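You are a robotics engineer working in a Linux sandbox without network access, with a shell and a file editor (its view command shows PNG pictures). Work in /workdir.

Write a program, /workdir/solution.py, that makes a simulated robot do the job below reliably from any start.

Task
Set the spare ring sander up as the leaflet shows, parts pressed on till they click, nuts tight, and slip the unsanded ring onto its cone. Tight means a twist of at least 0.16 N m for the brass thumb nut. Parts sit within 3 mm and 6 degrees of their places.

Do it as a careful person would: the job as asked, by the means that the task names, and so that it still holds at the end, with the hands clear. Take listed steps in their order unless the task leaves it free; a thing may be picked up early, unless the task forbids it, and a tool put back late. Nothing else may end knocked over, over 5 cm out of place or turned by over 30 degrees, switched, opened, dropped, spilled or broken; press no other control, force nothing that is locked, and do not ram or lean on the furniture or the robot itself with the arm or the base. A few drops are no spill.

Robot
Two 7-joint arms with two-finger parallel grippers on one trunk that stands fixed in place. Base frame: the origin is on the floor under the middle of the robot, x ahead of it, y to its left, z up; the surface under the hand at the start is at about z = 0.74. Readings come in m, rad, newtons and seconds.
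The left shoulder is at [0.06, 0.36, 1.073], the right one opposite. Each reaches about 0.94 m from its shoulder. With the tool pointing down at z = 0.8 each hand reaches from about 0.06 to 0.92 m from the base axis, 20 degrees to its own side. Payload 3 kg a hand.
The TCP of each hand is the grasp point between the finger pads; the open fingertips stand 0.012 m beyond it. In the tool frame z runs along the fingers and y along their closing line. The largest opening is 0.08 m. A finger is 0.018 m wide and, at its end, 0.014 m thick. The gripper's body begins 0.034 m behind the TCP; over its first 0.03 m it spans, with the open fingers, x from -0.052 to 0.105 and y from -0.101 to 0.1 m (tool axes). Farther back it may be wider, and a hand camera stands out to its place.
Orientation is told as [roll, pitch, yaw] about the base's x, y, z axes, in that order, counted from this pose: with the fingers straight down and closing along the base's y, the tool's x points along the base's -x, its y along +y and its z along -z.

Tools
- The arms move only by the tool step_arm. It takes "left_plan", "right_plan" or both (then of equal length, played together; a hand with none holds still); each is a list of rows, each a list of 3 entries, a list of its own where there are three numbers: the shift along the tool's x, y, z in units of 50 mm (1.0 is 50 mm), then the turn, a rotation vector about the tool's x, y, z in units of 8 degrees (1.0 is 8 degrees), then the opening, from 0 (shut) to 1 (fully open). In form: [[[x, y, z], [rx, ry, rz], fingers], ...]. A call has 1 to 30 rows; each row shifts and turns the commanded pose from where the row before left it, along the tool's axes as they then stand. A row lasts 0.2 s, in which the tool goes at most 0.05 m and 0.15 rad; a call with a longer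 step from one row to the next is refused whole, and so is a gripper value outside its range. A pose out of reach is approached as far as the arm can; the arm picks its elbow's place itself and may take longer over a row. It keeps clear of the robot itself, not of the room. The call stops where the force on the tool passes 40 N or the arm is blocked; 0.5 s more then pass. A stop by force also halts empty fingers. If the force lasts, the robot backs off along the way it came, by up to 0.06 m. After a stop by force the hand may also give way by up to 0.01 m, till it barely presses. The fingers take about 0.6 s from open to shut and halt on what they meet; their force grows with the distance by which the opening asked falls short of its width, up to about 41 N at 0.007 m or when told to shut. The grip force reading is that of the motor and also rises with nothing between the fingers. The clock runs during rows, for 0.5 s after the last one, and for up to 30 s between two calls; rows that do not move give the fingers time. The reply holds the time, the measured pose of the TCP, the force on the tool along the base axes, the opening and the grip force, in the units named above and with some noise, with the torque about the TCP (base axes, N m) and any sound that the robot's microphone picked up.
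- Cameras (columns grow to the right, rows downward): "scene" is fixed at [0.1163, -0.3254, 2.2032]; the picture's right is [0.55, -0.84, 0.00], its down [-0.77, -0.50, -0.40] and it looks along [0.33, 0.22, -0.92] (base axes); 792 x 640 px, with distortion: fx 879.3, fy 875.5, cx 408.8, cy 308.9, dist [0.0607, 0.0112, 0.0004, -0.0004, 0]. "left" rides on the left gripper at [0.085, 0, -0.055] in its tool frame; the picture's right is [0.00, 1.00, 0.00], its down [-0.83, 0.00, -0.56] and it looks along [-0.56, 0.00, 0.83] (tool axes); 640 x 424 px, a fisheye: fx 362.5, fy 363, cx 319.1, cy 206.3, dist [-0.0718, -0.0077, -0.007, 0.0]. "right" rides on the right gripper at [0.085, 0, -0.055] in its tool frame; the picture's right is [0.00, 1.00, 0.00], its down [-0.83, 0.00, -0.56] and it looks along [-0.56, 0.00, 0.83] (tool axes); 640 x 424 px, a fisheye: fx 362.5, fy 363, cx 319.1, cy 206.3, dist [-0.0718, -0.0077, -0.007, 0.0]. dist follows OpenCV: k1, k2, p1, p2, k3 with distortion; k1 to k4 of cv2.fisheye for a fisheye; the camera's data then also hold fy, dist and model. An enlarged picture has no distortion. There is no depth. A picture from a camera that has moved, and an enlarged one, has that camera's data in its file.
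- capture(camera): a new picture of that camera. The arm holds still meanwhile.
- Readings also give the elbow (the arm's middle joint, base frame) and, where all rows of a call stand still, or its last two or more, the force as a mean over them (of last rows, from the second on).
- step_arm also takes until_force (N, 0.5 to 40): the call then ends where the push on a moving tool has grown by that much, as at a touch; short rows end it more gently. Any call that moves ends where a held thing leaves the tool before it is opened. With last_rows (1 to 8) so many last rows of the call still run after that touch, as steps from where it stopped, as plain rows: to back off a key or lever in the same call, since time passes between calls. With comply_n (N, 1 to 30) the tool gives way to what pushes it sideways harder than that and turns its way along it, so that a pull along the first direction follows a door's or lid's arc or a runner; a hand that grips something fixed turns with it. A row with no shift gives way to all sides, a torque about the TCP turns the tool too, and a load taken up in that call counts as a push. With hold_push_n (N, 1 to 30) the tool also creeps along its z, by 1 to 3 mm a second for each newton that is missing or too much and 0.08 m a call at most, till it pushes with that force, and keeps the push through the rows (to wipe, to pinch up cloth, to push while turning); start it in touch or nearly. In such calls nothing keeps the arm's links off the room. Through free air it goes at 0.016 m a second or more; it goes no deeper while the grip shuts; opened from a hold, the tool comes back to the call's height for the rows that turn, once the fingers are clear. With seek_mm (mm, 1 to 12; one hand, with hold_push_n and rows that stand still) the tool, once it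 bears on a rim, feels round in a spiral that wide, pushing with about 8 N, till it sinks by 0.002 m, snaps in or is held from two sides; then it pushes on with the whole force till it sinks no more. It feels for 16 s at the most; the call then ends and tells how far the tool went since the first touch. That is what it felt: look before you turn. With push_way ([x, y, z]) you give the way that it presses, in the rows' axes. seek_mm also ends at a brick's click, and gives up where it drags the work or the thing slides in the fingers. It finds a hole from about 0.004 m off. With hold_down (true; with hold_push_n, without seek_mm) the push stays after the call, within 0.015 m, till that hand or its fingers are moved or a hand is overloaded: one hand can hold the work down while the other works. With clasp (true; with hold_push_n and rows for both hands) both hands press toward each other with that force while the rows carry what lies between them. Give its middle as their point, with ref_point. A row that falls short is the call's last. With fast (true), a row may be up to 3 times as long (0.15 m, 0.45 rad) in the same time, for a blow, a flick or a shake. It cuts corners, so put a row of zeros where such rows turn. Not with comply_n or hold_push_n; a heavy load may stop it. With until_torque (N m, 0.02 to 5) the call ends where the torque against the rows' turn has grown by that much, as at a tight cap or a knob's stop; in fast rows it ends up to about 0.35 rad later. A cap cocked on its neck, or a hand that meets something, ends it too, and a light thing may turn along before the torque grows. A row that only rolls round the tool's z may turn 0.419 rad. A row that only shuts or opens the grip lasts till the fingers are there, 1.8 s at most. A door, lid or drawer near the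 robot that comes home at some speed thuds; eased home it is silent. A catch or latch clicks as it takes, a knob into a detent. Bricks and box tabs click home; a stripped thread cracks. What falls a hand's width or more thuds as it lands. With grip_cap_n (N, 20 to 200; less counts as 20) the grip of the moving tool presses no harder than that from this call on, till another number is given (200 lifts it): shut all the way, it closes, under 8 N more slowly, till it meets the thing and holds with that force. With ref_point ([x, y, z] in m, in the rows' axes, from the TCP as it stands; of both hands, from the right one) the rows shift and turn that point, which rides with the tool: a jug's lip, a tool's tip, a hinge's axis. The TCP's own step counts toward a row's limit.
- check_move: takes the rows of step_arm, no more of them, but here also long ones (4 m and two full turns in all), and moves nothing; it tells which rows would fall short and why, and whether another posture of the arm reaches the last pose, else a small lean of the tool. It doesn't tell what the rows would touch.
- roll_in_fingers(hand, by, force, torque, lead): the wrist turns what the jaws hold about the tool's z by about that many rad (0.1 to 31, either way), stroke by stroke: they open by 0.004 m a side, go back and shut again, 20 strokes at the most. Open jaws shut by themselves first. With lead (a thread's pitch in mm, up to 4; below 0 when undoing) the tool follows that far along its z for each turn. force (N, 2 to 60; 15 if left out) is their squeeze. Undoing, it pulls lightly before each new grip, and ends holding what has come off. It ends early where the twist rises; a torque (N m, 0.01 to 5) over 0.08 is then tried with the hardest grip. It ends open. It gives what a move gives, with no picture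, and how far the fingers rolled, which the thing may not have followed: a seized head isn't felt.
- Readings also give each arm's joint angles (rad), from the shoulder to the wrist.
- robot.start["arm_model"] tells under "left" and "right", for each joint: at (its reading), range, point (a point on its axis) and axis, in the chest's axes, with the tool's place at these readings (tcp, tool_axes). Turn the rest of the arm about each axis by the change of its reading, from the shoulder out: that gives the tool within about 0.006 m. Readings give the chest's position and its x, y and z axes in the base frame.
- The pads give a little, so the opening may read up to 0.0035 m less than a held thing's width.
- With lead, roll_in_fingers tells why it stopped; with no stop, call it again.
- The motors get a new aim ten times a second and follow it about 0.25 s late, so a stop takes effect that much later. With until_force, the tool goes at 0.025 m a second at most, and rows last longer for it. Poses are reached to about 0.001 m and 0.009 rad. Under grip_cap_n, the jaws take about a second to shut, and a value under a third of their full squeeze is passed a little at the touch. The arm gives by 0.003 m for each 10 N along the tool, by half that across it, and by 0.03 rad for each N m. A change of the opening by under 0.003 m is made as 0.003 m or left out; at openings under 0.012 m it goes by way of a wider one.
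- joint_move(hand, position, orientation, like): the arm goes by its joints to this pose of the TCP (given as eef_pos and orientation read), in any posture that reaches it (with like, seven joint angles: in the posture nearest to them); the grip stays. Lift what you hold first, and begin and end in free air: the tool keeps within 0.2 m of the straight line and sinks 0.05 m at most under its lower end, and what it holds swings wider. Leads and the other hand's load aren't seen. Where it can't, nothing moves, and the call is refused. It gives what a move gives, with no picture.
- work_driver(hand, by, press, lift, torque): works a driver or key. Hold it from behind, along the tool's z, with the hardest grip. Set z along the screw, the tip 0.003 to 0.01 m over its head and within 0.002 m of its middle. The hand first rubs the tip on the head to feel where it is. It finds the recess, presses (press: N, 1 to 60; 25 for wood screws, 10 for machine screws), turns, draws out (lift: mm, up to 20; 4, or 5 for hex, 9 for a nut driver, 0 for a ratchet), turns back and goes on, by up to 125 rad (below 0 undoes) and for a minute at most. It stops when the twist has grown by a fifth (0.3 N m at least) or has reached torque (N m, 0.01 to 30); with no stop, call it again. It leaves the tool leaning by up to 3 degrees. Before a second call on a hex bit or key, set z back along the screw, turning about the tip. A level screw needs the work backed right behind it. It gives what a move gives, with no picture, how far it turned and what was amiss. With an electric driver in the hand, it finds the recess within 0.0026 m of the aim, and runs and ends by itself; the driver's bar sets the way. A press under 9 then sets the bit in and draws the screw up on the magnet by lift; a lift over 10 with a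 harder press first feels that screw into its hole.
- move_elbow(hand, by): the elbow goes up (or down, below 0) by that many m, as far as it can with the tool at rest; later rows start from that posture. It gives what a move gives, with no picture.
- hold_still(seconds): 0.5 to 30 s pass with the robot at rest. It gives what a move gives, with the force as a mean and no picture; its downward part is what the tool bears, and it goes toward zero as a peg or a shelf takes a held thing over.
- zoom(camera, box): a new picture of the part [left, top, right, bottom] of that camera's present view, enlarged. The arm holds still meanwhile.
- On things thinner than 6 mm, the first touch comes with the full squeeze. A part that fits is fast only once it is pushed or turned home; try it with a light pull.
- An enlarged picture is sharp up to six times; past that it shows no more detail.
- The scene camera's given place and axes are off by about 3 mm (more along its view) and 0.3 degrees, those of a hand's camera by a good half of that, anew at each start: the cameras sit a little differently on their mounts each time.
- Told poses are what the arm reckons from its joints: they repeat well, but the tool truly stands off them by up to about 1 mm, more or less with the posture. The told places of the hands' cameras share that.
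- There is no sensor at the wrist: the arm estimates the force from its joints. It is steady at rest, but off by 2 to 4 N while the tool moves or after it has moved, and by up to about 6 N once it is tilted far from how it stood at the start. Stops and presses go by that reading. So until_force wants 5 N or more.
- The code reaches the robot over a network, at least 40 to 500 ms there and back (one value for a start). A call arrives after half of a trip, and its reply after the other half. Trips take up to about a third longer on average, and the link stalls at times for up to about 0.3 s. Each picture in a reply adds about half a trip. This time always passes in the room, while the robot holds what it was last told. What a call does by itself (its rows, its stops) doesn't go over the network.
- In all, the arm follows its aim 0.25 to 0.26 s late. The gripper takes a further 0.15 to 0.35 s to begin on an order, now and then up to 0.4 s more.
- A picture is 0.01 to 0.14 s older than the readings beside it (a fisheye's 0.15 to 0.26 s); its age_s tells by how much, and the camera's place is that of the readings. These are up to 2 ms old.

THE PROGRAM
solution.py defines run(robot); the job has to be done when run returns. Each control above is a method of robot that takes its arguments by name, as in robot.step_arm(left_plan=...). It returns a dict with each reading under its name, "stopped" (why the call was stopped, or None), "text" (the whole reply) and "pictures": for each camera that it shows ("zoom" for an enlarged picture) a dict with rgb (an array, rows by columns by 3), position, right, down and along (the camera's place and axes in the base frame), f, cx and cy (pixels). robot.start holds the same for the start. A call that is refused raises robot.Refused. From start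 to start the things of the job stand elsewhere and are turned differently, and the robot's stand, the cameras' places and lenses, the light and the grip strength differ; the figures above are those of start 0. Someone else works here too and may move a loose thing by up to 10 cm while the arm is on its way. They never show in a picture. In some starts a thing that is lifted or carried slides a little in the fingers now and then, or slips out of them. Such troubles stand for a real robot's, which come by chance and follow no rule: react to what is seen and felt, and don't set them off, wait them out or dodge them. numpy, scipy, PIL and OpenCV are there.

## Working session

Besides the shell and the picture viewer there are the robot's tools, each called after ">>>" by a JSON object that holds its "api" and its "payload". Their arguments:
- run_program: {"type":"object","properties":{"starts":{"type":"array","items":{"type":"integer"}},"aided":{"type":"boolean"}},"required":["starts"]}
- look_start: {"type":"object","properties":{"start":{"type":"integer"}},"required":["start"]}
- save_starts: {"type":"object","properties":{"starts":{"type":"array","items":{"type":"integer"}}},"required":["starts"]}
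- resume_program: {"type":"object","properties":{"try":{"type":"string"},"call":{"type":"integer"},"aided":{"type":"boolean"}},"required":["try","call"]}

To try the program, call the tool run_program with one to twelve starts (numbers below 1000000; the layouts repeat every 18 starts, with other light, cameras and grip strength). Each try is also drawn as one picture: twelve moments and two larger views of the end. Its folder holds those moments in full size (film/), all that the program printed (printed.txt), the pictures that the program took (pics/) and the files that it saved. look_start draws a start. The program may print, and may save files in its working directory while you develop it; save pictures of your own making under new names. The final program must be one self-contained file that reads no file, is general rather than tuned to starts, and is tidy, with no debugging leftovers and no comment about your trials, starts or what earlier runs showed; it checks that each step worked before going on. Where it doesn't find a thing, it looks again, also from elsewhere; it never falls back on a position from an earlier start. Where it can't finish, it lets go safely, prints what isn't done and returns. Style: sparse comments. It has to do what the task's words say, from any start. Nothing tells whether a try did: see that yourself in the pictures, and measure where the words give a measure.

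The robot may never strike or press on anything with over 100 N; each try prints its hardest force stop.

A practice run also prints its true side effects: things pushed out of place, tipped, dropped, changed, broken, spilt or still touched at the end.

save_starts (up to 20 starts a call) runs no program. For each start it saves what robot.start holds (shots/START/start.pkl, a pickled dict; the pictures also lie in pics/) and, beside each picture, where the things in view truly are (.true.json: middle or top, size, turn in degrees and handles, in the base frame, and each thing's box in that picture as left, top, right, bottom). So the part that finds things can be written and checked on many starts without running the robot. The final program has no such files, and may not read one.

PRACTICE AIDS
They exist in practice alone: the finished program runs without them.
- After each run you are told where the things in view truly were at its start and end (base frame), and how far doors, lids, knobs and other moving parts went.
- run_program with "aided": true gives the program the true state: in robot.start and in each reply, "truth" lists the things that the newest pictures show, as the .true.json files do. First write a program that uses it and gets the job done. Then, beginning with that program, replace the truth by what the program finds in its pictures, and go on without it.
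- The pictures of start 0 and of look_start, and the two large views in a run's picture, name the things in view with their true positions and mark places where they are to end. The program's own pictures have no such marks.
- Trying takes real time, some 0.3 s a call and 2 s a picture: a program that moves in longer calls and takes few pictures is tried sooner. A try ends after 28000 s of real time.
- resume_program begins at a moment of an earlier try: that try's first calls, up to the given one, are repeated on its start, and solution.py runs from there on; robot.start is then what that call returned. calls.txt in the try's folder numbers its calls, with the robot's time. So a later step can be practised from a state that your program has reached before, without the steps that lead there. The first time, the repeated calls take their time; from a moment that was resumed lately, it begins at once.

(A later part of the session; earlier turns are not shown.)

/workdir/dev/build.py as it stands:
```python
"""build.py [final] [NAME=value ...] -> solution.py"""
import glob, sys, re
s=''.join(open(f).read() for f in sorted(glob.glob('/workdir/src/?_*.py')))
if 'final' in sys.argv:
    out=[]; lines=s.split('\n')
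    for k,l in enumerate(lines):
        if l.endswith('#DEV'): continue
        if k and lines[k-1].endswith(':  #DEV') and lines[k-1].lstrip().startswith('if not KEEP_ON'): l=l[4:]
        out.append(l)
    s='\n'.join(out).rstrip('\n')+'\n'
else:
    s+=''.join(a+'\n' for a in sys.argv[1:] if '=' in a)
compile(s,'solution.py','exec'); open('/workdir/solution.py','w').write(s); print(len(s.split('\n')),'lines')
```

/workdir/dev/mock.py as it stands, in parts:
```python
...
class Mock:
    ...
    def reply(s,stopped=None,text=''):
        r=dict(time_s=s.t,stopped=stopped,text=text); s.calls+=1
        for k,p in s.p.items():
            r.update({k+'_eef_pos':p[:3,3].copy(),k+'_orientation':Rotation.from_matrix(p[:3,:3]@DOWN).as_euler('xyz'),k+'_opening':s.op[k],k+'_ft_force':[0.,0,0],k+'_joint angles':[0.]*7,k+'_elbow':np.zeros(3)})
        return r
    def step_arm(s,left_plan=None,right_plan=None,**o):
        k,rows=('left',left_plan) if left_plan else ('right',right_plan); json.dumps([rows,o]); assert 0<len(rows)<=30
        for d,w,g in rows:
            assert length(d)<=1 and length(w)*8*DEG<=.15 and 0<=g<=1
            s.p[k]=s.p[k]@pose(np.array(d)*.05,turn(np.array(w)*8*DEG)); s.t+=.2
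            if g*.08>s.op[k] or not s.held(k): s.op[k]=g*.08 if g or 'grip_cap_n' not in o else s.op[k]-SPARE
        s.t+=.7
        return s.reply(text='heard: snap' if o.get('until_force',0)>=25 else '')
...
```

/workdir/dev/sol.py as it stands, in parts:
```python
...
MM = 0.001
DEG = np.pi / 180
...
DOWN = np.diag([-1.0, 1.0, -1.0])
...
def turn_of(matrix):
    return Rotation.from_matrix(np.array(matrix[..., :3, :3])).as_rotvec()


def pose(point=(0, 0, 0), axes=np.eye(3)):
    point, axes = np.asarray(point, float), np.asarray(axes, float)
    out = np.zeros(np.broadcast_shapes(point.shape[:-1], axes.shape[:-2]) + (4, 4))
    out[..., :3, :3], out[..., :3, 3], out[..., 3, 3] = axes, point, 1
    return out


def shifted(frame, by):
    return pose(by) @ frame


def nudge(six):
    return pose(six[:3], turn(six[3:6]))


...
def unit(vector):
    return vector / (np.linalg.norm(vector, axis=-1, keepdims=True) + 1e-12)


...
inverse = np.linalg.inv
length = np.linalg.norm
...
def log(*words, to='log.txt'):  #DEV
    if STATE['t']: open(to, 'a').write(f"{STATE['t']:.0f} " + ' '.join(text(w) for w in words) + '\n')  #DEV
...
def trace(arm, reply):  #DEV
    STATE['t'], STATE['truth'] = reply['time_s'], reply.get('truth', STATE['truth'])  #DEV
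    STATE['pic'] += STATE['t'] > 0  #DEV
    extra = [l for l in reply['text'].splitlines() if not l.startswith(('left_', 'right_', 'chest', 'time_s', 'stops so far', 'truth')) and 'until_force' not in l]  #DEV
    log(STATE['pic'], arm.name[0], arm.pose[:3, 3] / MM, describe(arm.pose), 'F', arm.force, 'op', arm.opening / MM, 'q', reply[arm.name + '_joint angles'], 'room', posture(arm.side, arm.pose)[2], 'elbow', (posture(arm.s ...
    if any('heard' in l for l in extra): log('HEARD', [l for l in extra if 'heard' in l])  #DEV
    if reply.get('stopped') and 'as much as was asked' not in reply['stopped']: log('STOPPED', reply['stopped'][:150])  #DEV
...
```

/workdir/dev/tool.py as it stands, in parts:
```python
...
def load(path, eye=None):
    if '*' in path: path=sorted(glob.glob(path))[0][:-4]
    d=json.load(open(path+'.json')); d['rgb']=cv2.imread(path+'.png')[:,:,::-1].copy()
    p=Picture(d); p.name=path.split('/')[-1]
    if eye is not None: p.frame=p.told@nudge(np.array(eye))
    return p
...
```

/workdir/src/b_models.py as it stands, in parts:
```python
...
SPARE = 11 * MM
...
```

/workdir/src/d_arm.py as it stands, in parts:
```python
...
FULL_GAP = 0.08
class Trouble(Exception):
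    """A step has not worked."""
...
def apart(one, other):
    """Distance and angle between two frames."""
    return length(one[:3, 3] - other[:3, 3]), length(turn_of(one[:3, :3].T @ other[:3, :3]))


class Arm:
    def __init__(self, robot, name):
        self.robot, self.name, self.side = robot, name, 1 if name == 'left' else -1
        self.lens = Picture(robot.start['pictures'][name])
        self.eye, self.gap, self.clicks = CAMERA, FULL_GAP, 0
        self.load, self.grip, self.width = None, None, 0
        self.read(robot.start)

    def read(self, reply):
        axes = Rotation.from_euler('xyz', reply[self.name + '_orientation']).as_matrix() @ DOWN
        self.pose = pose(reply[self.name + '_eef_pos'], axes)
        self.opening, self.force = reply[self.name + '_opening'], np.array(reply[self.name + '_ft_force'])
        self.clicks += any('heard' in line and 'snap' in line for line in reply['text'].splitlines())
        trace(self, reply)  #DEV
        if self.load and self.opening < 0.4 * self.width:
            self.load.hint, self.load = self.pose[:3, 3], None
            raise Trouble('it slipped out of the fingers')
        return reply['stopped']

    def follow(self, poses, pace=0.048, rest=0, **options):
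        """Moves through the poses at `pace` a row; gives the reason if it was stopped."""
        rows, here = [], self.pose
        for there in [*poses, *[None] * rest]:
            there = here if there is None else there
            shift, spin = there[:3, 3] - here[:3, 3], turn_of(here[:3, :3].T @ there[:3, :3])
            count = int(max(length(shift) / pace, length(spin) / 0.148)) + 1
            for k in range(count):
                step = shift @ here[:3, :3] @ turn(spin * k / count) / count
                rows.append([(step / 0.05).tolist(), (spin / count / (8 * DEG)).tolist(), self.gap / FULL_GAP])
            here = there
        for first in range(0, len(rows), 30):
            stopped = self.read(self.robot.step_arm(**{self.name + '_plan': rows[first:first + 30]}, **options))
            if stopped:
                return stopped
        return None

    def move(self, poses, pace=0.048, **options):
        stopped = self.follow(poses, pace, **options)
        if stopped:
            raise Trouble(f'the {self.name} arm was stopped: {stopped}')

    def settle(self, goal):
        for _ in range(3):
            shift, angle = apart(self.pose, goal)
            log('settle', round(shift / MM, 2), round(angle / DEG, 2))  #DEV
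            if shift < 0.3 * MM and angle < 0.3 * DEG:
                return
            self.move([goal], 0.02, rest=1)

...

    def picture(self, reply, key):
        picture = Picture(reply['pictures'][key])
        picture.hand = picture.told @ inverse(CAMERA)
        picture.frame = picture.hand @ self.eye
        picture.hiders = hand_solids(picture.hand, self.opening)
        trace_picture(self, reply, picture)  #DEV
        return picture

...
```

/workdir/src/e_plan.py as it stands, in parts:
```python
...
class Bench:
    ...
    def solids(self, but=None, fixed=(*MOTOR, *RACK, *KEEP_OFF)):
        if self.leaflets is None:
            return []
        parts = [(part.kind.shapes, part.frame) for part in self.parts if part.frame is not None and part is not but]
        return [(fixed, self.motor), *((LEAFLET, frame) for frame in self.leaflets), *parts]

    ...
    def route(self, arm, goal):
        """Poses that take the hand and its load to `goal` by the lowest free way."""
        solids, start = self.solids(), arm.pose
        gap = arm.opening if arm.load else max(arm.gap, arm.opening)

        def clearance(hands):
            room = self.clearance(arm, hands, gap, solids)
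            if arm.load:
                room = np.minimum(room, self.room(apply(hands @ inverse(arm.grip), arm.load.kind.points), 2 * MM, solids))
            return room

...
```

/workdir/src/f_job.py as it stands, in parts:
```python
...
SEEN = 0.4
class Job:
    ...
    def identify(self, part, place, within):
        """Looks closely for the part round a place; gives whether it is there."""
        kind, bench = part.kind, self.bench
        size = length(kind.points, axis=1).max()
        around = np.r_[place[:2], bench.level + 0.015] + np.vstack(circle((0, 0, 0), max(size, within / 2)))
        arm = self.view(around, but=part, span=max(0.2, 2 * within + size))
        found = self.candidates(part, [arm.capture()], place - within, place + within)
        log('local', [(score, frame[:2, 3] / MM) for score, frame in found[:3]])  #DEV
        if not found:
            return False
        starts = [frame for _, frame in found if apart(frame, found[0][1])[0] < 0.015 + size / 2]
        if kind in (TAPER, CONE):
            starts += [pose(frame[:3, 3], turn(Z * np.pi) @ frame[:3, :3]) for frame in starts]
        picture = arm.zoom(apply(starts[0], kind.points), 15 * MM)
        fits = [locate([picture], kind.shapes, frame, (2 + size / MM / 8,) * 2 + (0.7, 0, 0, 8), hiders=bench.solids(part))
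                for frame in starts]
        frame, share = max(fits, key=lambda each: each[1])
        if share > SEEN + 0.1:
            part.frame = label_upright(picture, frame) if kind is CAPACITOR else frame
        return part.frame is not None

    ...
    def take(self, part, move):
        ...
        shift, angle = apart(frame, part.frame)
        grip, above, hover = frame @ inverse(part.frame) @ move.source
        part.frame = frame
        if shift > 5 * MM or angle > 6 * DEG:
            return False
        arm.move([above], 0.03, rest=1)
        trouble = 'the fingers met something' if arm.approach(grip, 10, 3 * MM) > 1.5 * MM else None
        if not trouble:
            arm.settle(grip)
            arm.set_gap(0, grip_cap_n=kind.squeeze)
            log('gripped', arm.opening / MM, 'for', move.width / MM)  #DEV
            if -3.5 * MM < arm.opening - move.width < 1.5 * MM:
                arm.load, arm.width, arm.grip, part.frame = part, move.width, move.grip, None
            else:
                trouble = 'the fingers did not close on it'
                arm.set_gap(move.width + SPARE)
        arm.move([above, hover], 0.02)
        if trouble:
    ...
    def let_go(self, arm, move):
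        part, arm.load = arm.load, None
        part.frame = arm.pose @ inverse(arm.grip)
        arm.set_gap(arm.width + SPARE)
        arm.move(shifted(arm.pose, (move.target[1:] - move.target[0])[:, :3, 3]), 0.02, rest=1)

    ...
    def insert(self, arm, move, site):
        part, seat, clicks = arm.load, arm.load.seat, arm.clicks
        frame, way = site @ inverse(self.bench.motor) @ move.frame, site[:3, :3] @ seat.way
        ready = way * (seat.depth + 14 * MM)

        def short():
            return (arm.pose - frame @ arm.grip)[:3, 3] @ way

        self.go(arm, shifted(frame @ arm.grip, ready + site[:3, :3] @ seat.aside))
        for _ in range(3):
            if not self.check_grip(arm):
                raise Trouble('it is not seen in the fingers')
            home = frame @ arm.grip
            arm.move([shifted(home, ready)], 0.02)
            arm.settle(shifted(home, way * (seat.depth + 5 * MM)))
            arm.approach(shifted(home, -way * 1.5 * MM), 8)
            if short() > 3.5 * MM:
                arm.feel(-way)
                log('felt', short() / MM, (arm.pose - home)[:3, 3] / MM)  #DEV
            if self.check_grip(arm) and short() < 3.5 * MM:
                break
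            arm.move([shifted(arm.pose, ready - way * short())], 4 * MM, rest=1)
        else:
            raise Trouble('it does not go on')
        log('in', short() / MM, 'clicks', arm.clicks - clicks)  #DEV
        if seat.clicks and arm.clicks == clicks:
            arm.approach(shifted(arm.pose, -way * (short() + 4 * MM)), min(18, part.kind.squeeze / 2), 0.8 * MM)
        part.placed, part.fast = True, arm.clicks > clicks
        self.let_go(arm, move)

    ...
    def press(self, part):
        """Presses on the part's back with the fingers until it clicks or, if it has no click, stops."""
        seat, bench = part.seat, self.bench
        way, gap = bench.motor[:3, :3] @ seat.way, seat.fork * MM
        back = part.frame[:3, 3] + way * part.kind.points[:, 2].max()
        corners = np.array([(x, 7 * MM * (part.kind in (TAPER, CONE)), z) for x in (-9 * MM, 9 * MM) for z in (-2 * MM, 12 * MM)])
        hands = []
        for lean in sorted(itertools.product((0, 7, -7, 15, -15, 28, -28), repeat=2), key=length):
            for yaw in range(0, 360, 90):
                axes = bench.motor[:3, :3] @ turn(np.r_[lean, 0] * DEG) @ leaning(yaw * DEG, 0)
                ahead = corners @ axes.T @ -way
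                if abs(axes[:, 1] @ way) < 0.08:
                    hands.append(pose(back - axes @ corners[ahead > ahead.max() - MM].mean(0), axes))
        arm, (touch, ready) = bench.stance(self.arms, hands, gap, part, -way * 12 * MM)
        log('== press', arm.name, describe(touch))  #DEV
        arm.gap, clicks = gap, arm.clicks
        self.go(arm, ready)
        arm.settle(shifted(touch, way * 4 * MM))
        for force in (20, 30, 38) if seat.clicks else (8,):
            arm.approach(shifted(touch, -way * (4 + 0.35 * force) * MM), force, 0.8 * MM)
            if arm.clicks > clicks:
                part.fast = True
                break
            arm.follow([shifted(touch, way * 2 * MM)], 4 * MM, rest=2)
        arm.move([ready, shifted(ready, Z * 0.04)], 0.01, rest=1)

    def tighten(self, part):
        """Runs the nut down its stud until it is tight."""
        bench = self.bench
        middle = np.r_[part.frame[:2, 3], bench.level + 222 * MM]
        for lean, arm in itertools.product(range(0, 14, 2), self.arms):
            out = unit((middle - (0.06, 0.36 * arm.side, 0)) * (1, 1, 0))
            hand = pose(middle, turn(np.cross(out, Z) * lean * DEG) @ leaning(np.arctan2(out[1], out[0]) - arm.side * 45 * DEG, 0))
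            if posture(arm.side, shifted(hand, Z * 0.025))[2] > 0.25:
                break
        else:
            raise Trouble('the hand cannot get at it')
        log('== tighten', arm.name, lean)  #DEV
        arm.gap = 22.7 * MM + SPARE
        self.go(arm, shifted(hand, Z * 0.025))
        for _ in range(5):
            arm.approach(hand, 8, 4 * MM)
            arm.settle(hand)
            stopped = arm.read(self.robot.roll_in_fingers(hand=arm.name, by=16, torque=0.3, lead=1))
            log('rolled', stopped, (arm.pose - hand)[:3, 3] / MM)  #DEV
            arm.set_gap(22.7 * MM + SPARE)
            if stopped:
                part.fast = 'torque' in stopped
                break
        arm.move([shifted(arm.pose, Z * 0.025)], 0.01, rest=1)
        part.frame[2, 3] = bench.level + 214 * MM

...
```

```bash
cd /workdir && paste <(cut -c1-90 runs/012_start0/log.txt | sed 's/ F .*//' ) <(sed 's/^[^[]*//' runs/012_start7/log.txt) | cut -c1-170
```

```text
l arrived [0.20 -0.20 -0.40] [-0.01 0.33 -0.39]	[-0.10 0.00 0.40] [-0.01 -0.28 0.01] F [0.30 0.10 -0.20] t 3.6
l still [0.20 -0.40 -0.10] [-0.01 0.22 -0.24]	[-0.10 0.00 0.10] [-0.01 -0.28 0.06] F [0.60 0.10 -0.10] t 5.2
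l still [0.20 -0.30 -0.10] [-0.01 0.22 -0.24]	[-0.20 0.00 0.10] [-0.01 -0.28 0.06] F [0.60 0.30 -0.30] t 6.8
l still [0.20 -0.40 -0.10] [-0.01 0.22 -0.24]	[-0.20 0.00 0.10] [-0.01 -0.28 0.06] F [0.70 0.50 -0.40] t 8.3
l zero [0.20 -0.40 -0.10] [-0.01 0.22 -0.24]	[-0.20 0.00 0.10] [-0.01 -0.28 0.06] F [0.60 0.00 -0.40] t 9.1
l zero [0.20 -0.30 -0.10] [-0.01 0.22 -0.24]	[-0.10 0.00 0.10] [-0.01 -0.28 0.06] F [0.60 0.30 -0.50] t 9.9
l zero [0.20 -0.30 -0.10] [-0.01 0.22 -0.24]	[-0.20 0.00 0.10] [-0.01 -0.28 0.06] F [0.50 0.00 -0.20] t 10.7
l +0.4x [-0.20 -0.40 -0.10] [-0.01 0.22 -0.24]	[-0.50 0.00 0.10] [-0.01 -0.28 0.06] F [0.50 0.10 -0.20] t 11.6
l +0.4x [-0.60 -0.40 -0.10] [-0.01 0.22 -0.24]	[-0.90 0.00 0.10] [-0.01 -0.28 0.06] F [0.50 0.20 -0.20] t 12.6
l +0.4x [0.40 -0.40 0.00] [-0.01 0.22 -0.24]	[0.10 0.30 0.00] [-0.01 -0.28 0.06] F [-0.20 0.50 -1.10] t 13.6
l +0.4x [0.00 -0.40 0.00] [-0.01 0.22 -0.24]	[-0.20 0.30 0.20] [-0.01 -0.28 0.06] F [-0.20 0.40 -1.30] t 14.6
l +0.4x [-0.40 -0.40 0.00] [-0.01 0.22 -0.24]	[-0.70 0.20 0.20] [-0.01 -0.28 0.06] F [-0.10 0.50 -1.20] t 15.6
l -1x [0.60 -0.40 0.00] [-0.01 0.22 -0.24]	[0.30 0.30 0.20] [-0.01 -0.28 0.06] F [-0.20 0.50 -1.20] t 16.5
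l -1x [0.10 -0.30 -0.10] [-0.01 0.22 -0.24]	[-0.10 0.00 0.30] [-0.01 -0.28 0.06] F [0.80 0.70 -1.30] t 17.5
l -1x [0.30 -0.80 -0.10] [-0.01 0.22 -0.24]	[-0.60 -0.30 0.30] [-0.01 -0.28 0.06] F [1.10 0.80 -0.30] t 18.5
l -0.6z r3 [0.30 -0.80 0.50] [-0.01 0.22 -0.24]	[-0.60 -0.30 0.90] [-0.01 -0.28 0.06] F [1.00 0.90 -0.40] t 19.9
l -0.6z r3 [0.30 -0.70 0.10] [-0.01 0.22 -0.24]	[-0.60 0.00 0.40] [-0.01 -0.28 0.06] F [1.20 0.00 0.20] t 21.2
l -0.6z r3 [0.30 -0.60 -0.30] [-0.01 0.22 -0.24]	[-0.50 -0.20 0.00] [-0.01 -0.28 0.06] F [2.10 -0.50 -0.50] t 22.6
l 16mm pace 1 1 [0.10 -0.50 -0.50] [-0.01 0.22 -0.24]	[-0.20 -0.90 -0.20] [-0.01 -0.28 0.06] F [1.00 -0.40 -0.20] t 26.4
l 16mm pace 1 1 [0.00 -1.30 -0.90] [-0.01 0.22 -0.24]	[-0.20 -0.90 -0.70] [-0.01 -0.28 0.06] F [0.20 -0.40 -1.30] t 30.2
l 16mm pace 1 -1 [0.00 -1.50 -0.60] [-0.01 0.22 -0.24]	[-0.60 -0.30 -0.40] [-0.01 -0.33 0.19] F [1.20 -1.80 -0.70] t 34.0
l 16mm pace 1 -1 [0.00 0.10 -0.50] [-0.01 0.22 -0.24]	[-0.80 0.40 0.10] [-0.01 -0.33 0.08] F [0.80 -0.90 -0.90] t 37.7
l 16mm pace 2 1 [0.40 -0.10 0.20] [-0.01 0.22 -0.24]	[-0.20 0.00 0.40] [-0.01 -0.33 0.08] F [0.50 1.30 -0.50] t 39.9
l 16mm pace 2 1 [0.50 0.10 0.10] [-0.01 0.22 -0.24]	[-0.40 0.60 -0.20] [-0.01 -0.33 0.08] F [-0.20 1.70 0.10] t 42.1
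l 16mm pace 2 -1 [0.20 -0.30 0.50] [-0.01 0.22 -0.24]	[-0.10 0.40 0.30] [-0.01 -0.33 0.19] F [0.50 -0.60 -1.50] t 44.3
l 16mm pace 2 -1 [0.10 -0.30 0.10] [-0.01 0.22 -0.24]	[-0.40 0.10 0.60] [-0.01 -0.33 0.08] F [1.70 -0.50 -0.70] t 46.5
l 16mm pace 4 1 [0.00 -0.60 0.20] [-0.01 0.22 -0.24]	[-0.70 -0.50 0.50] [-0.01 -0.33 0.08] F [1.50 -0.70 0.40] t 47.8
l 16mm pace 4 1 [0.10 -0.40 0.30] [-0.01 0.22 -0.24]	[-0.40 -0.70 0.20] [-0.01 -0.33 0.08] F [0.80 0.70 0.20] t 49.2
l 16mm pace 4 -1 [0.10 -0.10 0.00] [-0.01 0.22 -0.24]	[-0.40 0.00 0.40] [-0.01 -0.33 0.08] F [1.20 -1.70 -0.60] t 50.6
l 16mm pace 4 -1 [0.20 -0.50 -0.10] [-0.01 0.17 -0.17]	[-0.40 -0.30 -0.50] [-0.01 -0.33 0.08] F [-0.90 -0.90 -1.50] t 52.0
l 16mm pace 8 1 [0.20 -0.10 0.00] [-0.01 0.22 -0.24]	[-0.70 -0.10 -0.30] [-0.01 -0.33 0.08] F [1.10 -0.20 0.00] t 53.0
l 16mm pace 8 1 [0.20 -0.40 0.30] [-0.01 0.22 -0.24]	[-0.50 0.30 -0.50] [0.10 -0.33 0.08] F [0.00 1.70 -1.30] t 54.0
l 16mm pace 8 -1 [-0.50 -0.60 -0.50] [-0.01 0.22 -0.24]	[-0.40 0.40 0.50] [-0.01 -0.33 0.08] F [0.30 -1.90 0.30] t 54.9
l 16mm pace 8 -1 [-0.40 -0.30 0.00] [-0.01 0.22 -0.24]	[-0.40 0.20 0.70] [-0.01 -0.33 0.08] F [1.00 -1.90 -1.40] t 55.9
l 40 1 [-0.10 -0.20 0.40] [0.10 0.17 -0.17]	[-0.20 0.70 0.10] [0.10 -0.22 0.16] F [-1.50 -0.60 -1.70] t 56.9
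l still [-0.10 -0.30 0.30] [-0.01 0.17 -0.23]	[-0.40 0.10 -0.30] [-0.01 -0.33 0.08] F [-0.90 -0.80 -1.00] t 58.6
l 40 -1 [0.00 -0.60 -0.40] [-0.07 0.17 -0.23]	[-0.10 0.20 0.30] [-0.13 -0.33 0.08] F [-0.40 -0.80 -0.40] t 59.6
l still [0.10 -0.40 -0.40] [-0.01 0.17 -0.23]	[-0.10 0.40 0.30] [-0.01 -0.33 0.08] F [-0.60 -0.70 -0.40] t 61.1
l 40 1 [0.10 -0.30 0.40] [0.10 0.17 -0.23]	[-0.40 -0.50 -0.10] [0.10 -0.22 0.05] F [-0.60 0.20 -0.60] t 62.1
l still [0.10 -0.30 0.20] [-0.01 0.17 -0.23]	[-0.30 0.00 0.20] [-0.01 -0.33 0.08] F [-0.70 0.20 -0.30] t 63.7
l 40 -1 [-0.20 -1.00 -0.30] [-0.07 0.17 -0.23]	[-0.30 -0.30 0.90] [-0.01 -0.33 0.08] F [0.50 -0.20 -1.50] t 64.7
l still [-0.20 -0.50 -0.50] [-0.01 0.17 -0.23]	[-0.30 0.00 0.60] [-0.01 -0.33 0.08] F [1.50 0.00 -1.60] t 66.2
l until 6 pace 1 stop False [0.10 -1.40 -0.70] [-0.01 0.17 -0.23]	[0.00 -1.10 -0.90] [-0.01 -0.33 0.08] F [0.50 1.00 -0.20] t 72.8
l back [0.00 -2.20 -0.70] [-0.01 0.17 -0.23]	[-0.20 -0.80 -0.80] [-0.01 -0.33 0.08] F [0.20 -2.00 -0.70] t 73.8
l until 6 pace 3 stop False [0.00 -1.70 -1.10] [-0.01 0.17 -0.23]	[-0.50 -1.40 -1.00] [-0.01 -0.33 0.08] F [-0.10 0.40 -0.50] t 76.4
l back [-0.10 -1.50 -1.70] [-0.07 0.17 -0.23]	[0.20 -1.00 -0.60] [-0.01 -0.33 0.08] F [0.10 0.10 -0.10] t 77.3
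l until 8 pace 1 stop False [-0.20 -3.10 -2.10] [-0.01 0.17 -0.23]	[-0.60 -2.60 -2.00] [-0.01 -0.33 0.08] F [0.10 1.00 -1.00] t 83.9
l back [-0.10 -3.20 -1.50] [-0.01 0.17 -0.23]	[0.20 -2.60 -1.70] [-0.01 -0.33 0.08] F [1.60 -1.10 -0.10] t 84.9
l until 8 pace 3 stop False [0.10 -2.80 -2.30] [-0.01 0.17 -0.23]	[-0.40 -2.40 -1.90] [-0.01 -0.33 0.08] F [0.30 1.40 -0.30] t 87.5
l back [-0.20 -3.20 -2.00] [-0.07 0.17 -0.23]	[0.10 -3.00 -1.30] [-0.01 -0.33 0.08] F [1.40 0.90 -1.30] t 88.5
l until 10 pace 1 stop False [-0.10 -4.60 -2.60] [-0.01 0.17 -0.23]	[-0.50 -4.00 -3.10] [-0.01 -0.33 0.08] F [-1.50 0.60 -0.80] t 95.2
l back [0.20 -4.70 -3.20] [-0.07 0.17 -0.23]	[0.30 -3.50 -2.90] [-0.01 -0.33 0.08] F [1.00 -1.50 -0.90] t 96.2
l until 10 pace 3 stop False [0.20 -4.20 -2.90] [-0.01 0.17 -0.23]	[-0.10 -3.80 -3.20] [-0.01 -0.33 0.08] F [0.90 0.90 -0.30] t 98.8
l back [0.00 -4.10 -3.50] [-0.13 0.22 -0.19]	[-0.40 -3.90 -2.90] [-0.01 -0.33 0.08] F [0.90 0.70 -1.30] t 99.7
l until 12 pace 1 stop False [0.00 -5.70 -3.80] [-0.01 0.17 -0.23]	[-0.10 -4.70 -4.00] [-0.01 -0.33 0.08] F [0.10 0.40 -0.60] t 106.3
l back [-0.10 -5.50 -4.00] [-0.07 0.17 -0.23]	[-0.30 -4.90 -3.50] [-0.01 -0.33 0.08] F [0.40 -0.20 0.20] t 107.3
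l until 12 pace 3 stop False [0.20 -6.10 -4.30] [-0.01 0.17 -0.23]	[-0.40 -5.00 -4.40] [-0.01 -0.33 0.08] F [1.40 -0.30 -0.90] t 109.9
l back [0.10 -5.40 -4.70] [-0.07 0.17 -0.23]	[-0.40 -6.20 -4.10] [-0.01 -0.33 0.08] F [0.50 -1.00 0.30] t 110.8
r arrived [-0.30 0.50 0.10] [0.05 0.20 0.23]	[-0.10 -0.60 -0.30] [0.00 0.00 -0.00] F [-0.70 0.40 0.20] t 117.1
r still [-0.40 0.40 -0.10] [0.05 0.20 0.23]	[-0.50 -0.30 0.50] [0.04 -0.11 -0.12] F [-0.60 0.70 0.70] t 118.7
r still [-0.40 0.40 -0.10] [0.05 0.20 0.23]	[-0.50 -0.30 0.50] [0.04 -0.11 -0.12] F [-0.60 0.80 0.70] t 120.2
r still [-0.40 0.40 -0.10] [0.05 0.20 0.23]	[-0.50 -0.30 0.50] [0.04 -0.11 -0.12] F [-0.60 0.80 0.70] t 121.8
r zero [-0.40 0.30 -0.10] [0.05 0.20 0.23]	[-0.50 -0.30 0.40] [0.04 -0.11 -0.12] F [-0.50 0.80 0.70] t 122.6
r zero [-0.40 0.40 -0.10] [0.05 0.20 0.23]	[-0.50 -0.30 0.40] [0.04 -0.11 -0.12] F [-0.60 0.80 0.70] t 123.4
r zero [-0.40 0.40 -0.10] [0.05 0.20 0.23]	[-0.50 -0.30 0.50] [0.04 -0.11 -0.12] F [-0.50 0.80 0.80] t 124.2
r +0.4x [-0.20 0.60 0.10] [0.05 0.20 0.23]	[0.10 0.30 0.60] [0.04 -0.11 -0.12] F [-0.40 1.00 0.80] t 125.1
r +0.4x [-0.60 0.60 0.10] [0.05 0.20 0.23]	[-0.30 0.20 0.60] [0.04 -0.11 -0.12] F [-0.40 1.00 0.80] t 126.1
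r +0.4x [0.40 -0.10 0.10] [0.05 0.20 0.23]	[0.30 0.20 0.50] [0.04 -0.11 -0.12] F [-0.60 1.40 -0.20] t 127.1
r +0.4x [0.00 -0.10 0.20] [0.05 0.20 0.23]	[-0.10 0.20 0.60] [0.06 -0.16 -0.12] F [-0.70 1.40 -0.30] t 128.1
r +0.4x [-0.40 -0.10 0.10] [0.05 0.20 0.23]	[-0.50 0.20 0.60] [0.04 -0.11 -0.12] F [-0.70 1.40 -0.30] t 129.0
r -1x [0.60 -0.10 0.10] [0.05 0.20 0.23]	[0.50 0.20 0.60] [0.04 -0.11 -0.12] F [-0.80 1.40 -0.30] t 130.0
r -1x [0.50 0.60 0.20] [0.05 0.20 0.23]	[0.20 0.20 0.40] [0.06 -0.16 -0.12] F [-0.60 1.30 -1.30] t 131.0
r -1x [0.80 -0.50 0.20] [0.05 0.20 0.23]	[-0.30 0.20 0.40] [0.04 -0.11 -0.12] F [0.10 0.70 -1.10] t 132.0
r -0.6z r3 [0.80 -0.40 0.80] [0.05 0.20 0.23]	[-0.40 0.00 0.00] [0.04 -0.11 -0.12] F [-0.70 0.80 -1.30] t 133.3
r -0.6z r3 [0.40 -0.30 0.50] [0.05 0.20 0.23]	[-0.40 0.00 0.70] [0.04 -0.11 -0.12] F [-0.70 0.90 -1.30] t 134.7
r -0.6z r3 [0.60 -0.20 -0.10] [0.05 0.20 0.23]	[-0.30 -0.10 0.30] [0.04 -0.11 -0.12] F [-0.60 1.00 -0.30] t 136.1
r 16mm pace 1 1 [0.40 0.00 -0.00] [0.05 0.20 0.23]	[0.10 0.10 0.60] [0.04 -0.11 -0.12] F [0.90 0.70 -1.40] t 139.9
r 16mm pace 1 1 [0.30 0.10 -0.00] [0.05 0.20 0.23]	[0.60 0.50 0.10] [0.06 -0.16 -0.12] F [0.50 0.40 -2.70] t 143.7
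r 16mm pace 1 -1 [0.40 0.00 -0.10] [0.05 0.20 0.23]	[0.10 0.40 0.40] [0.04 -0.11 -0.12] F [0.50 2.20 -2.20] t 147.4
r 16mm pace 1 -1 [0.40 0.00 0.20] [0.05 0.20 0.23]	[0.40 -0.20 0.10] [0.04 -0.11 -0.12] F [0.50 -1.20 -1.10] t 151.3
r 16mm pace 2 1 [0.20 0.20 -0.00] [0.05 0.20 0.23]	[0.30 0.10 0.40] [0.04 -0.11 -0.12] F [-1.00 0.20 -0.80] t 153.5
r 16mm pace 2 1 [0.10 0.40 0.10] [0.01 0.31 0.23]	[0.40 -0.10 0.50] [0.04 -0.11 -0.12] F [-0.60 1.80 -1.40] t 155.6
r 16mm pace 2 -1 [0.50 0.40 -0.00] [0.05 0.20 0.23]	[0.00 -0.20 -0.00] [0.06 -0.16 -0.12] F [0.50 0.30 -1.20] t 157.8
r 16mm pace 2 -1 [0.40 0.40 0.50] [0.05 0.20 0.23]	[0.20 -0.30 0.40] [0.04 -0.11 -0.12] F [-0.20 0.40 -1.50] t 160.0
r 16mm pace 4 1 [0.30 0.30 0.20] [0.05 0.20 0.23]	[0.30 0.30 0.20] [0.04 -0.11 -0.12] F [-0.10 0.70 -1.40] t 161.4
r 16mm pace 4 1 [0.10 0.40 -0.30] [0.01 0.31 0.23]	[0.20 0.50 0.40] [0.06 -0.16 -0.12] F [1.00 0.80 -0.50] t 162.7
r 16mm pace 4 -1 [0.40 0.20 0.20] [0.05 0.20 0.23]	[-0.10 0.20 0.70] [0.06 -0.16 -0.12] F [-0.90 1.60 -3.30] t 164.1
r 16mm pace 4 -1 [0.30 0.30 0.40] [0.05 0.20 0.23]	[0.00 0.10 0.80] [0.04 -0.11 -0.12] F [0.60 1.30 -1.40] t 165.5
r 16mm pace 8 1 [0.20 0.30 0.10] [0.01 0.31 0.23]	[0.20 0.00 0.50] [0.06 -0.16 -0.12] F [0.00 0.90 -0.60] t 166.5
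r 16mm pace 8 1 [0.30 0.40 -0.20] [0.01 0.31 0.23]	[0.20 0.30 0.20] [0.04 -0.11 -0.12] F [0.10 0.60 -1.10] t 167.5
r 16mm pace 8 -1 [0.10 0.10 0.10] [0.05 0.20 0.23]	[0.10 0.00 0.20] [0.06 -0.16 -0.12] F [0.80 0.30 -2.90] t 168.4
r 16mm pace 8 -1 [0.40 0.40 0.60] [0.05 0.20 0.23]	[-0.20 0.00 0.30] [0.04 -0.11 -0.12] F [0.30 1.20 -2.70] t 169.4
r 40 1 [0.50 0.00 -0.00] [0.05 0.20 0.23]	[-0.20 0.00 0.30] [0.04 -0.11 -0.12] F [0.50 1.40 -0.60] t 170.4
r still [0.40 0.10 0.10] [0.05 0.20 0.23]	[-0.10 0.00 0.40] [0.04 -0.11 -0.12] F [0.50 1.20 -1.10] t 172.0
r 40 -1 [0.20 0.20 0.40] [0.05 0.20 0.23]	[-0.20 -0.10 0.50] [0.04 -0.11 -0.12] F [0.40 1.00 -0.60] t 173.0
r still [0.20 0.20 -0.00] [0.05 0.20 0.23]	[-0.10 0.00 0.50] [0.04 -0.11 -0.12] F [0.50 1.00 -0.40] t 174.5
r 40 1 [0.50 -0.10 0.80] [0.05 0.20 0.23]	[-0.20 0.10 -0.10] [0.04 -0.11 -0.12] F [-0.20 -0.40 -0.50] t 175.5
r still [0.10 0.10 0.30] [0.05 0.20 0.23]	[-0.10 0.10 0.20] [0.04 -0.11 -0.12] F [-0.50 -0.20 -0.50] t 177.1
r 40 -1 [0.10 0.00 0.40] [0.05 0.20 0.23]	[-0.10 0.10 0.40] [0.04 -0.11 -0.12] F [0.40 0.90 -1.10] t 178.1
r still [0.10 0.00 0.10] [0.05 0.20 0.23]	[0.00 0.10 0.40] [0.04 -0.11 -0.12] F [0.30 0.50 -0.50] t 179.6
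r until 6 pace 1 stop False [0.30 0.20 0.10] [0.05 0.20 0.23]	[0.00 -0.30 0.50] [0.04 -0.11 -0.12] F [0.50 0.00 -0.60] t 186.2
r back [0.10 0.30 0.10] [0.05 0.20 0.23]	[0.10 0.80 0.40] [0.06 -0.16 -0.12] F [0.00 0.80 -1.50] t 187.2
r until 6 pace 3 stop False [0.50 0.10 0.00] [0.05 0.20 0.23]	[-0.30 0.50 -0.20] [0.04 -0.11 -0.12] F [-0.80 0.90 0.20] t 189.8
r back [0.40 0.20 0.60] [0.05 0.20 0.23]	[0.30 0.50 1.20] [0.06 -0.16 -0.12] F [0.70 1.10 -1.50] t 190.7
r until 8 pace 1 stop False [0.80 0.40 0.10] [0.05 0.20 0.23]	[-0.10 0.30 0.10] [0.04 -0.11 -0.12] F [-0.90 -0.10 -1.20] t 197.3
r back [0.40 0.10 -0.30] [0.05 0.20 0.23]	[0.60 0.30 1.00] [0.06 -0.16 -0.12] F [-0.10 0.00 -1.60] t 198.3
r until 8 pace 3 stop False [0.70 0.30 0.10] [0.05 0.20 0.23]	[0.40 0.20 0.20] [0.04 -0.11 -0.12] F [0.50 0.80 -0.10] t 200.9
r back [0.40 0.20 0.00] [0.05 0.20 0.23]	[0.60 0.30 0.80] [0.06 -0.16 -0.12] F [0.60 1.20 -0.50] t 201.8
r until 10 pace 1 stop False [0.60 0.10 -0.60] [0.05 0.20 0.23]	[0.20 -0.10 0.20] [0.04 -0.11 -0.12] F [1.80 1.00 -0.80] t 208.4
r back [0.60 0.20 -0.30] [0.05 0.20 0.23]	[0.00 0.20 0.10] [0.06 -0.16 -0.12] F [-0.10 1.90 -1.70] t 209.4
r until 10 pace 3 stop False [0.40 0.10 0.30] [0.05 0.20 0.23]	[-0.10 0.20 0.20] [0.04 -0.11 -0.12] F [-0.20 0.70 -1.20] t 212.0
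r back [0.80 0.10 0.10] [0.05 0.20 0.23]	[0.20 0.10 0.70] [0.06 -0.16 -0.12] F [0.90 1.60 -2.70] t 213.0
r until 12 pace 1 stop False [1.00 0.00 0.00] [0.05 0.20 0.23]	[0.20 0.00 0.20] [0.04 -0.11 -0.12] F [0.60 2.30 -0.20] t 219.6
r back [0.70 0.10 -0.10] [0.05 0.20 0.23]	[0.10 0.20 0.80] [0.06 -0.16 -0.12] F [0.30 0.50 -0.80] t 220.7
r until 12 pace 3 stop False [0.70 -0.10 -0.10] [0.05 0.20 0.23]	[-0.10 0.20 0.20] [0.04 -0.11 -0.12] F [0.20 2.10 -2.40] t 223.3
r back [0.70 -0.10 -0.10] [0.05 0.20 0.23]	[0.10 0.10 1.10] [0.06 -0.16 -0.12] F [-0.80 1.10 -2.90] t 224.2
```

```bash
cd /workdir && python3 - <<'E'
p='src/d_arm.py'; s=open(p).read()
a=s.index("        self.read(robot.start)"); b=s.index("    def picture(self, reply, key):")
s=s[:a]+'''        self.read(robot.start)
        self.aim = self.pose

    def read(self, reply):
        axes = Rotation.from_euler('xyz', reply[self.name + '_orientation']).as_matrix() @ DOWN
        self.pose = pose(reply[self.name + '_eef_pos'], axes)
        self.opening, self.force = reply[self.name + '_opening'], np.array(reply[self.name + '_ft_force'])
        self.clicks += any('heard' in line and 'snap' in line for line in reply['text'].splitlines())
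        trace(self, reply)  #DEV
        if self.load and self.opening < 0.4 * self.width:
            self.load.hint, self.load, self.aim = self.pose[:3, 3], None, self.pose
            raise Trouble('it slipped out of the fingers')
        return reply['stopped']

    def follow(self, poses, pace=0.048, rest=0, **options):
        """Moves through the poses at `pace` a row; gives the reason if it was stopped.

        Rows count from the commanded pose, `aim`, and are taken to 0.1 mm."""
        rows, aims = [], [self.aim]
        for there in [*poses, *[None] * rest]:
            there = aims[-1] if there is None else there
            shift, angle = apart(aims[-1], there)
            for left in range(int(max(shift / pace, angle / 0.147)) + 1, 0, -1):
                step = inverse(aims[-1]) @ there
                step = np.r_[np.round(step[:3, 3] / left, 4), np.round(turn_of(step) / left, 3)]
                rows.append([(step[:3] / 0.05).tolist(), (step[3:] / (8 * DEG)).tolist(), self.gap / FULL_GAP])
                aims.append(aims[-1] @ nudge(step))
        for first in range(0, len(rows), 30):
            stopped = self.read(self.robot.step_arm(**{self.name + '_plan': rows[first:first + 30]}, **options))
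            self.aim = aims[min(first + 30, len(rows))]
            shift, angle = apart(self.pose, self.aim)
            if stopped or 'until_force' not in options and (shift > 1.6 * MM or angle > 1.2 * DEG):
                if not stopped: log('reaim', (self.pose - self.aim)[:3, 3] / MM, angle / DEG)  #DEV
                self.aim = self.pose
            if stopped:
                return stopped
        return None

    def move(self, poses, pace=0.048, **options):
        stopped = self.follow(poses, pace, **options)
        if stopped:
            raise Trouble(f'the {self.name} arm was stopped: {stopped}')

    def set_gap(self, gap, **options):
        self.gap = min(gap, FULL_GAP)
        self.follow([], rest=1, **options)

    def approach(self, goal, force, pace=1.5 * MM):
        """Goes toward `goal`, giving way sideways, until it is resisted with `force` or something clicks;
        gives the distance left."""
        way, clicks, left = unit((goal - self.aim)[:3, 3]), self.clicks, np.inf
        for _ in range(6):
            line = goal
            stopped = self.follow([goal], pace, rest=2, until_force=force)
            before, left = left, (goal - self.pose)[:3, 3] @ way
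            log('approach left', left / MM, 'side', ((self.pose - goal)[:3, 3] + way * left) / MM, 'of', force, 'F', self.force, bool(stopped))  #DEV
            if stopped and 'as much as was asked' in stopped:
                self.aim = shifted(line, -way * left)
            if not stopped or self.clicks > clicks or before - left < MM:
                break
            goal = pose(self.pose[:3, 3] + way * left, goal[:3, :3])
        return left

    def feel(self, way):
        """Feels round for the opening while pushing along `way`."""
        self.follow([], rest=3, hold_push_n=10, seek_mm=3, push_way=(way @ self.pose[:3, :3]).tolist())
        self.aim = self.pose

'''+s[b:]
s=s.replace("            line = goal\n","").replace("shifted(line, -way * left)","shifted(goal, -way * left)")
open(p,'w').write(s)
p='src/e_plan.py'; s=open(p).read()
s=s.replace("solids, start = self.solids(), arm.pose","solids, start = self.solids(), arm.aim")
open(p,'w').write(s)
p='src/f_job.py'; s=open(p).read()
for a,b in [
("            arm.settle(grip)\n",""),
("arm.move(shifted(arm.pose, (move.target[1:] - move.target[0])[:, :3, 3]), 0.02, rest=1)","arm.move(shifted(arm.aim, (move.target[1:] - move.target[0])[:, :3, 3]), 0.02, rest=1)"),
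("""            arm.move([shifted(home, ready)], 0.02)
            arm.settle(shifted(home, way * (seat.depth + 5 * MM)))
            arm.approach(shifted(home, -way * 1.5 * MM), 8)
            if short() > 3.5 * MM:
""","""            arm.move(shifted(home, np.array([ready, way * (seat.depth + 4 * MM)])), 0.01, rest=1)
            if arm.approach(shifted(home, way * max(seat.depth - 5 * MM, -MM)), 8, MM) < 2.5 * MM and short() > 0:
                arm.approach(shifted(arm.aim, -way * (short() + 1.5 * MM)), 10, 2.5 * MM)
            if short() > 3.5 * MM:
"""),
("arm.move([shifted(arm.pose, ready - way * short())], 4 * MM, rest=1)","arm.move([shifted(arm.aim, ready - way * short())], 4 * MM, rest=1)"),
("arm.approach(shifted(arm.pose, -way * (short() + 4 * MM))","arm.approach(shifted(arm.aim, -way * (short() + 4 * MM))"),
("        arm.settle(shifted(touch, way * 4 * MM))\n","        arm.move([shifted(touch, way * 4 * MM)], 0.01)\n"),
("            arm.settle(hand)\n",""),
("            log('rolled', stopped,","            arm.aim = arm.pose\n            log('rolled', stopped,"),
("arm.move([shifted(arm.pose, Z * 0.025)], 0.01, rest=1)","arm.move([shifted(arm.aim, Z * 0.025)], 0.01, rest=1)"),
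("22.7 * MM + SPARE","24 * MM + SPARE"),
("share > SEEN + 0.1","share > SEEN + 0.08"),
]:
    assert a in s,a
    s=s.replace(a,b)
open(p,'w').write(s)
E
cat dev/mock.py; grep -n "arm.pose" src/f_job.py
```

```text
"""kinematic smoke test: no physics, no pictures"""
from t11 import *
import sol
class Mock:
    class Refused(Exception): pass
    def __init__(s,n):
        s.p={'left':pose((.63,.25,1.08),DOWN),'right':pose((.56,-.24,1.12),DOWN)}; s.op={'left':.08,'right':.08}; s.t=0; s.calls=0; s.pics=0; s.rolls=0
        s.lens=json.load(open('/workdir/start0/pics/000_left.json'))
        s.start=s.reply(); s.start['pictures']={k:s.pic(k) for k in s.p}
    def pic(s,k):
        c=s.p[k]@CAMERA; return dict(s.lens,rgb=np.full((424,640,3),90,np.uint8),position=c[:3,3],right=c[:3,0],down=c[:3,1],along=c[:3,2])
    def reply(s,stopped=None,text=''):
        r=dict(time_s=s.t,stopped=stopped,text=text); s.calls+=1
        for k,p in s.p.items():
            r.update({k+'_eef_pos':p[:3,3].copy(),k+'_orientation':Rotation.from_matrix(p[:3,:3]@DOWN).as_euler('xyz'),k+'_opening':s.op[k],k+'_ft_force':[0.,0,0],k+'_joint angles':[0.]*7,k+'_elbow':np.zeros(3)})
        return r
    def step_arm(s,left_plan=None,right_plan=None,**o):
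        k,rows=('left',left_plan) if left_plan else ('right',right_plan); json.dumps([rows,o]); assert 0<len(rows)<=30
        for d,w,g in rows:
            assert length(d)<=1 and length(w)*8*DEG<=.15 and 0<=g<=1
            s.p[k]=s.p[k]@pose(np.array(d)*.05,turn(np.array(w)*8*DEG)); s.t+=.2
            if g*.08>s.op[k] or not s.held(k): s.op[k]=g*.08 if g or 'grip_cap_n' not in o else s.op[k]-SPARE
        s.t+=.7
        return s.reply(text='heard: snap' if o.get('until_force',0)>=25 else '')
    def held(s,k): return any(a.name==k and a.load for a in s.job.arms)
    def capture(s,camera): s.pics+=1; return dict(pictures={camera:s.pic(camera)})
    def zoom(s,camera,box): s.pics+=1; json.dumps(box); return dict(pictures={'zoom':s.pic(camera)})
    def roll_in_fingers(s,hand,**o): s.rolls+=1; s.t+=55; return s.reply('the twist rose to the torque' if s.rolls%3==0 else None)
def go(n):
    os.chdir('/tmp'); 
    for f in ('log.txt','calls.log'): open(f,'w')
    w=world(n); r=Mock(n); job=r.job=Job(r); t0=time.time()
    def loc(p,sh,f,sig,*a,**k):
        if sh is NUT.shapes and abs(f[2,3]-.954)<1e-4: f=shifted(f,-Z*.002)
        return f,.8
    sol.locate=loc; Arm.calibrate=lambda s:None
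    def fm(): job.bench.motor,job.bench.leaflets=w.motor,list(w.leaflets); return True
    job.find_motor=fm
    job.candidates=lambda part,*a:[(.8,w.parts[job.bench.parts.index(part)].frame)]
    job.survey()
    for p in job.bench.parts: job.mount(p)
    job.finish(); print(n,'done',[int(p.done) for p in job.bench.parts],'sim',round(r.t),'calls',r.calls,'pics',r.pics,'cpu',round(time.time()-t0))
if __name__=='__main__':
    for n in sys.argv[1:]: go(int(n))
201:        kind, frame = arm.load.kind, arm.pose @ inverse(arm.grip)
213:        part.frame = arm.pose @ inverse(arm.grip)
229:        for place, rest in itertools.product(bench.free_spots(part, [arm.pose[:3, 3]]), part.kind.rests):
243:            return (arm.pose - frame @ arm.grip)[:3, 3] @ way
255:                log('felt', short() / MM, (arm.pose - home)[:3, 3] / MM)  #DEV
282:                arm = self.view(part.points(), but=part, unlike=(arm.pose @ CAMERA)[:3, 3])
333:            arm.aim = arm.pose
334:            log('rolled', stopped, (arm.pose - hand)[:3, 3] / MM)  #DEV
```

```bash
cd /workdir && python3 - <<'E'
p='src/d_arm.py'; s=open(p).read()
a=s.index("        for first in range(0, len(rows), 30):"); b=s.index("    def move(self")
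s=s[:a]+'''        for first in range(0, len(rows), 30):
            stopped = self.read(self.robot.step_arm(**{self.name + '_plan': rows[first:first + 30]}, **options))
            if stopped:
                self.aim = self.pose
                return stopped
        self.aim = aims[-1]
        if not options and apart(aims[0], self.aim)[0] > 0.02:
            off = inverse(self.aim) @ self.pose
            astray = length(off[:3, 3]) > 1.6 * MM or length(turn_of(off)) > 1.2 * DEG
            log('off', (self.pose - self.aim)[:3, 3] / MM, length(turn_of(off)) / DEG, to='log.txt' if astray else 'calls.log')  #DEV
            self.aim = self.aim @ nudge(np.r_[off[:3, 3], turn_of(off)] * (1 if astray else 0.3))
        return None

'''+s[b:]
open(p,'w').write(s)
E
cd dev && time python3 mock.py 0 5 && cd .. && python3 dev/build.py
```

```text
0 done [1, 1, 1, 1, 1, 1, 1, 1, 1, 1, 1, 1, 1, 1] sim 896 calls 255 pics 92 cpu 39
5 done [1, 1, 1, 1, 1, 1, 1, 1, 1, 1, 1, 1, 1, 1] sim 927 calls 267 pics 92 cpu 40
1470 lines
real	1m20.376s
user	1m28.976s
sys	0m0.815s
```

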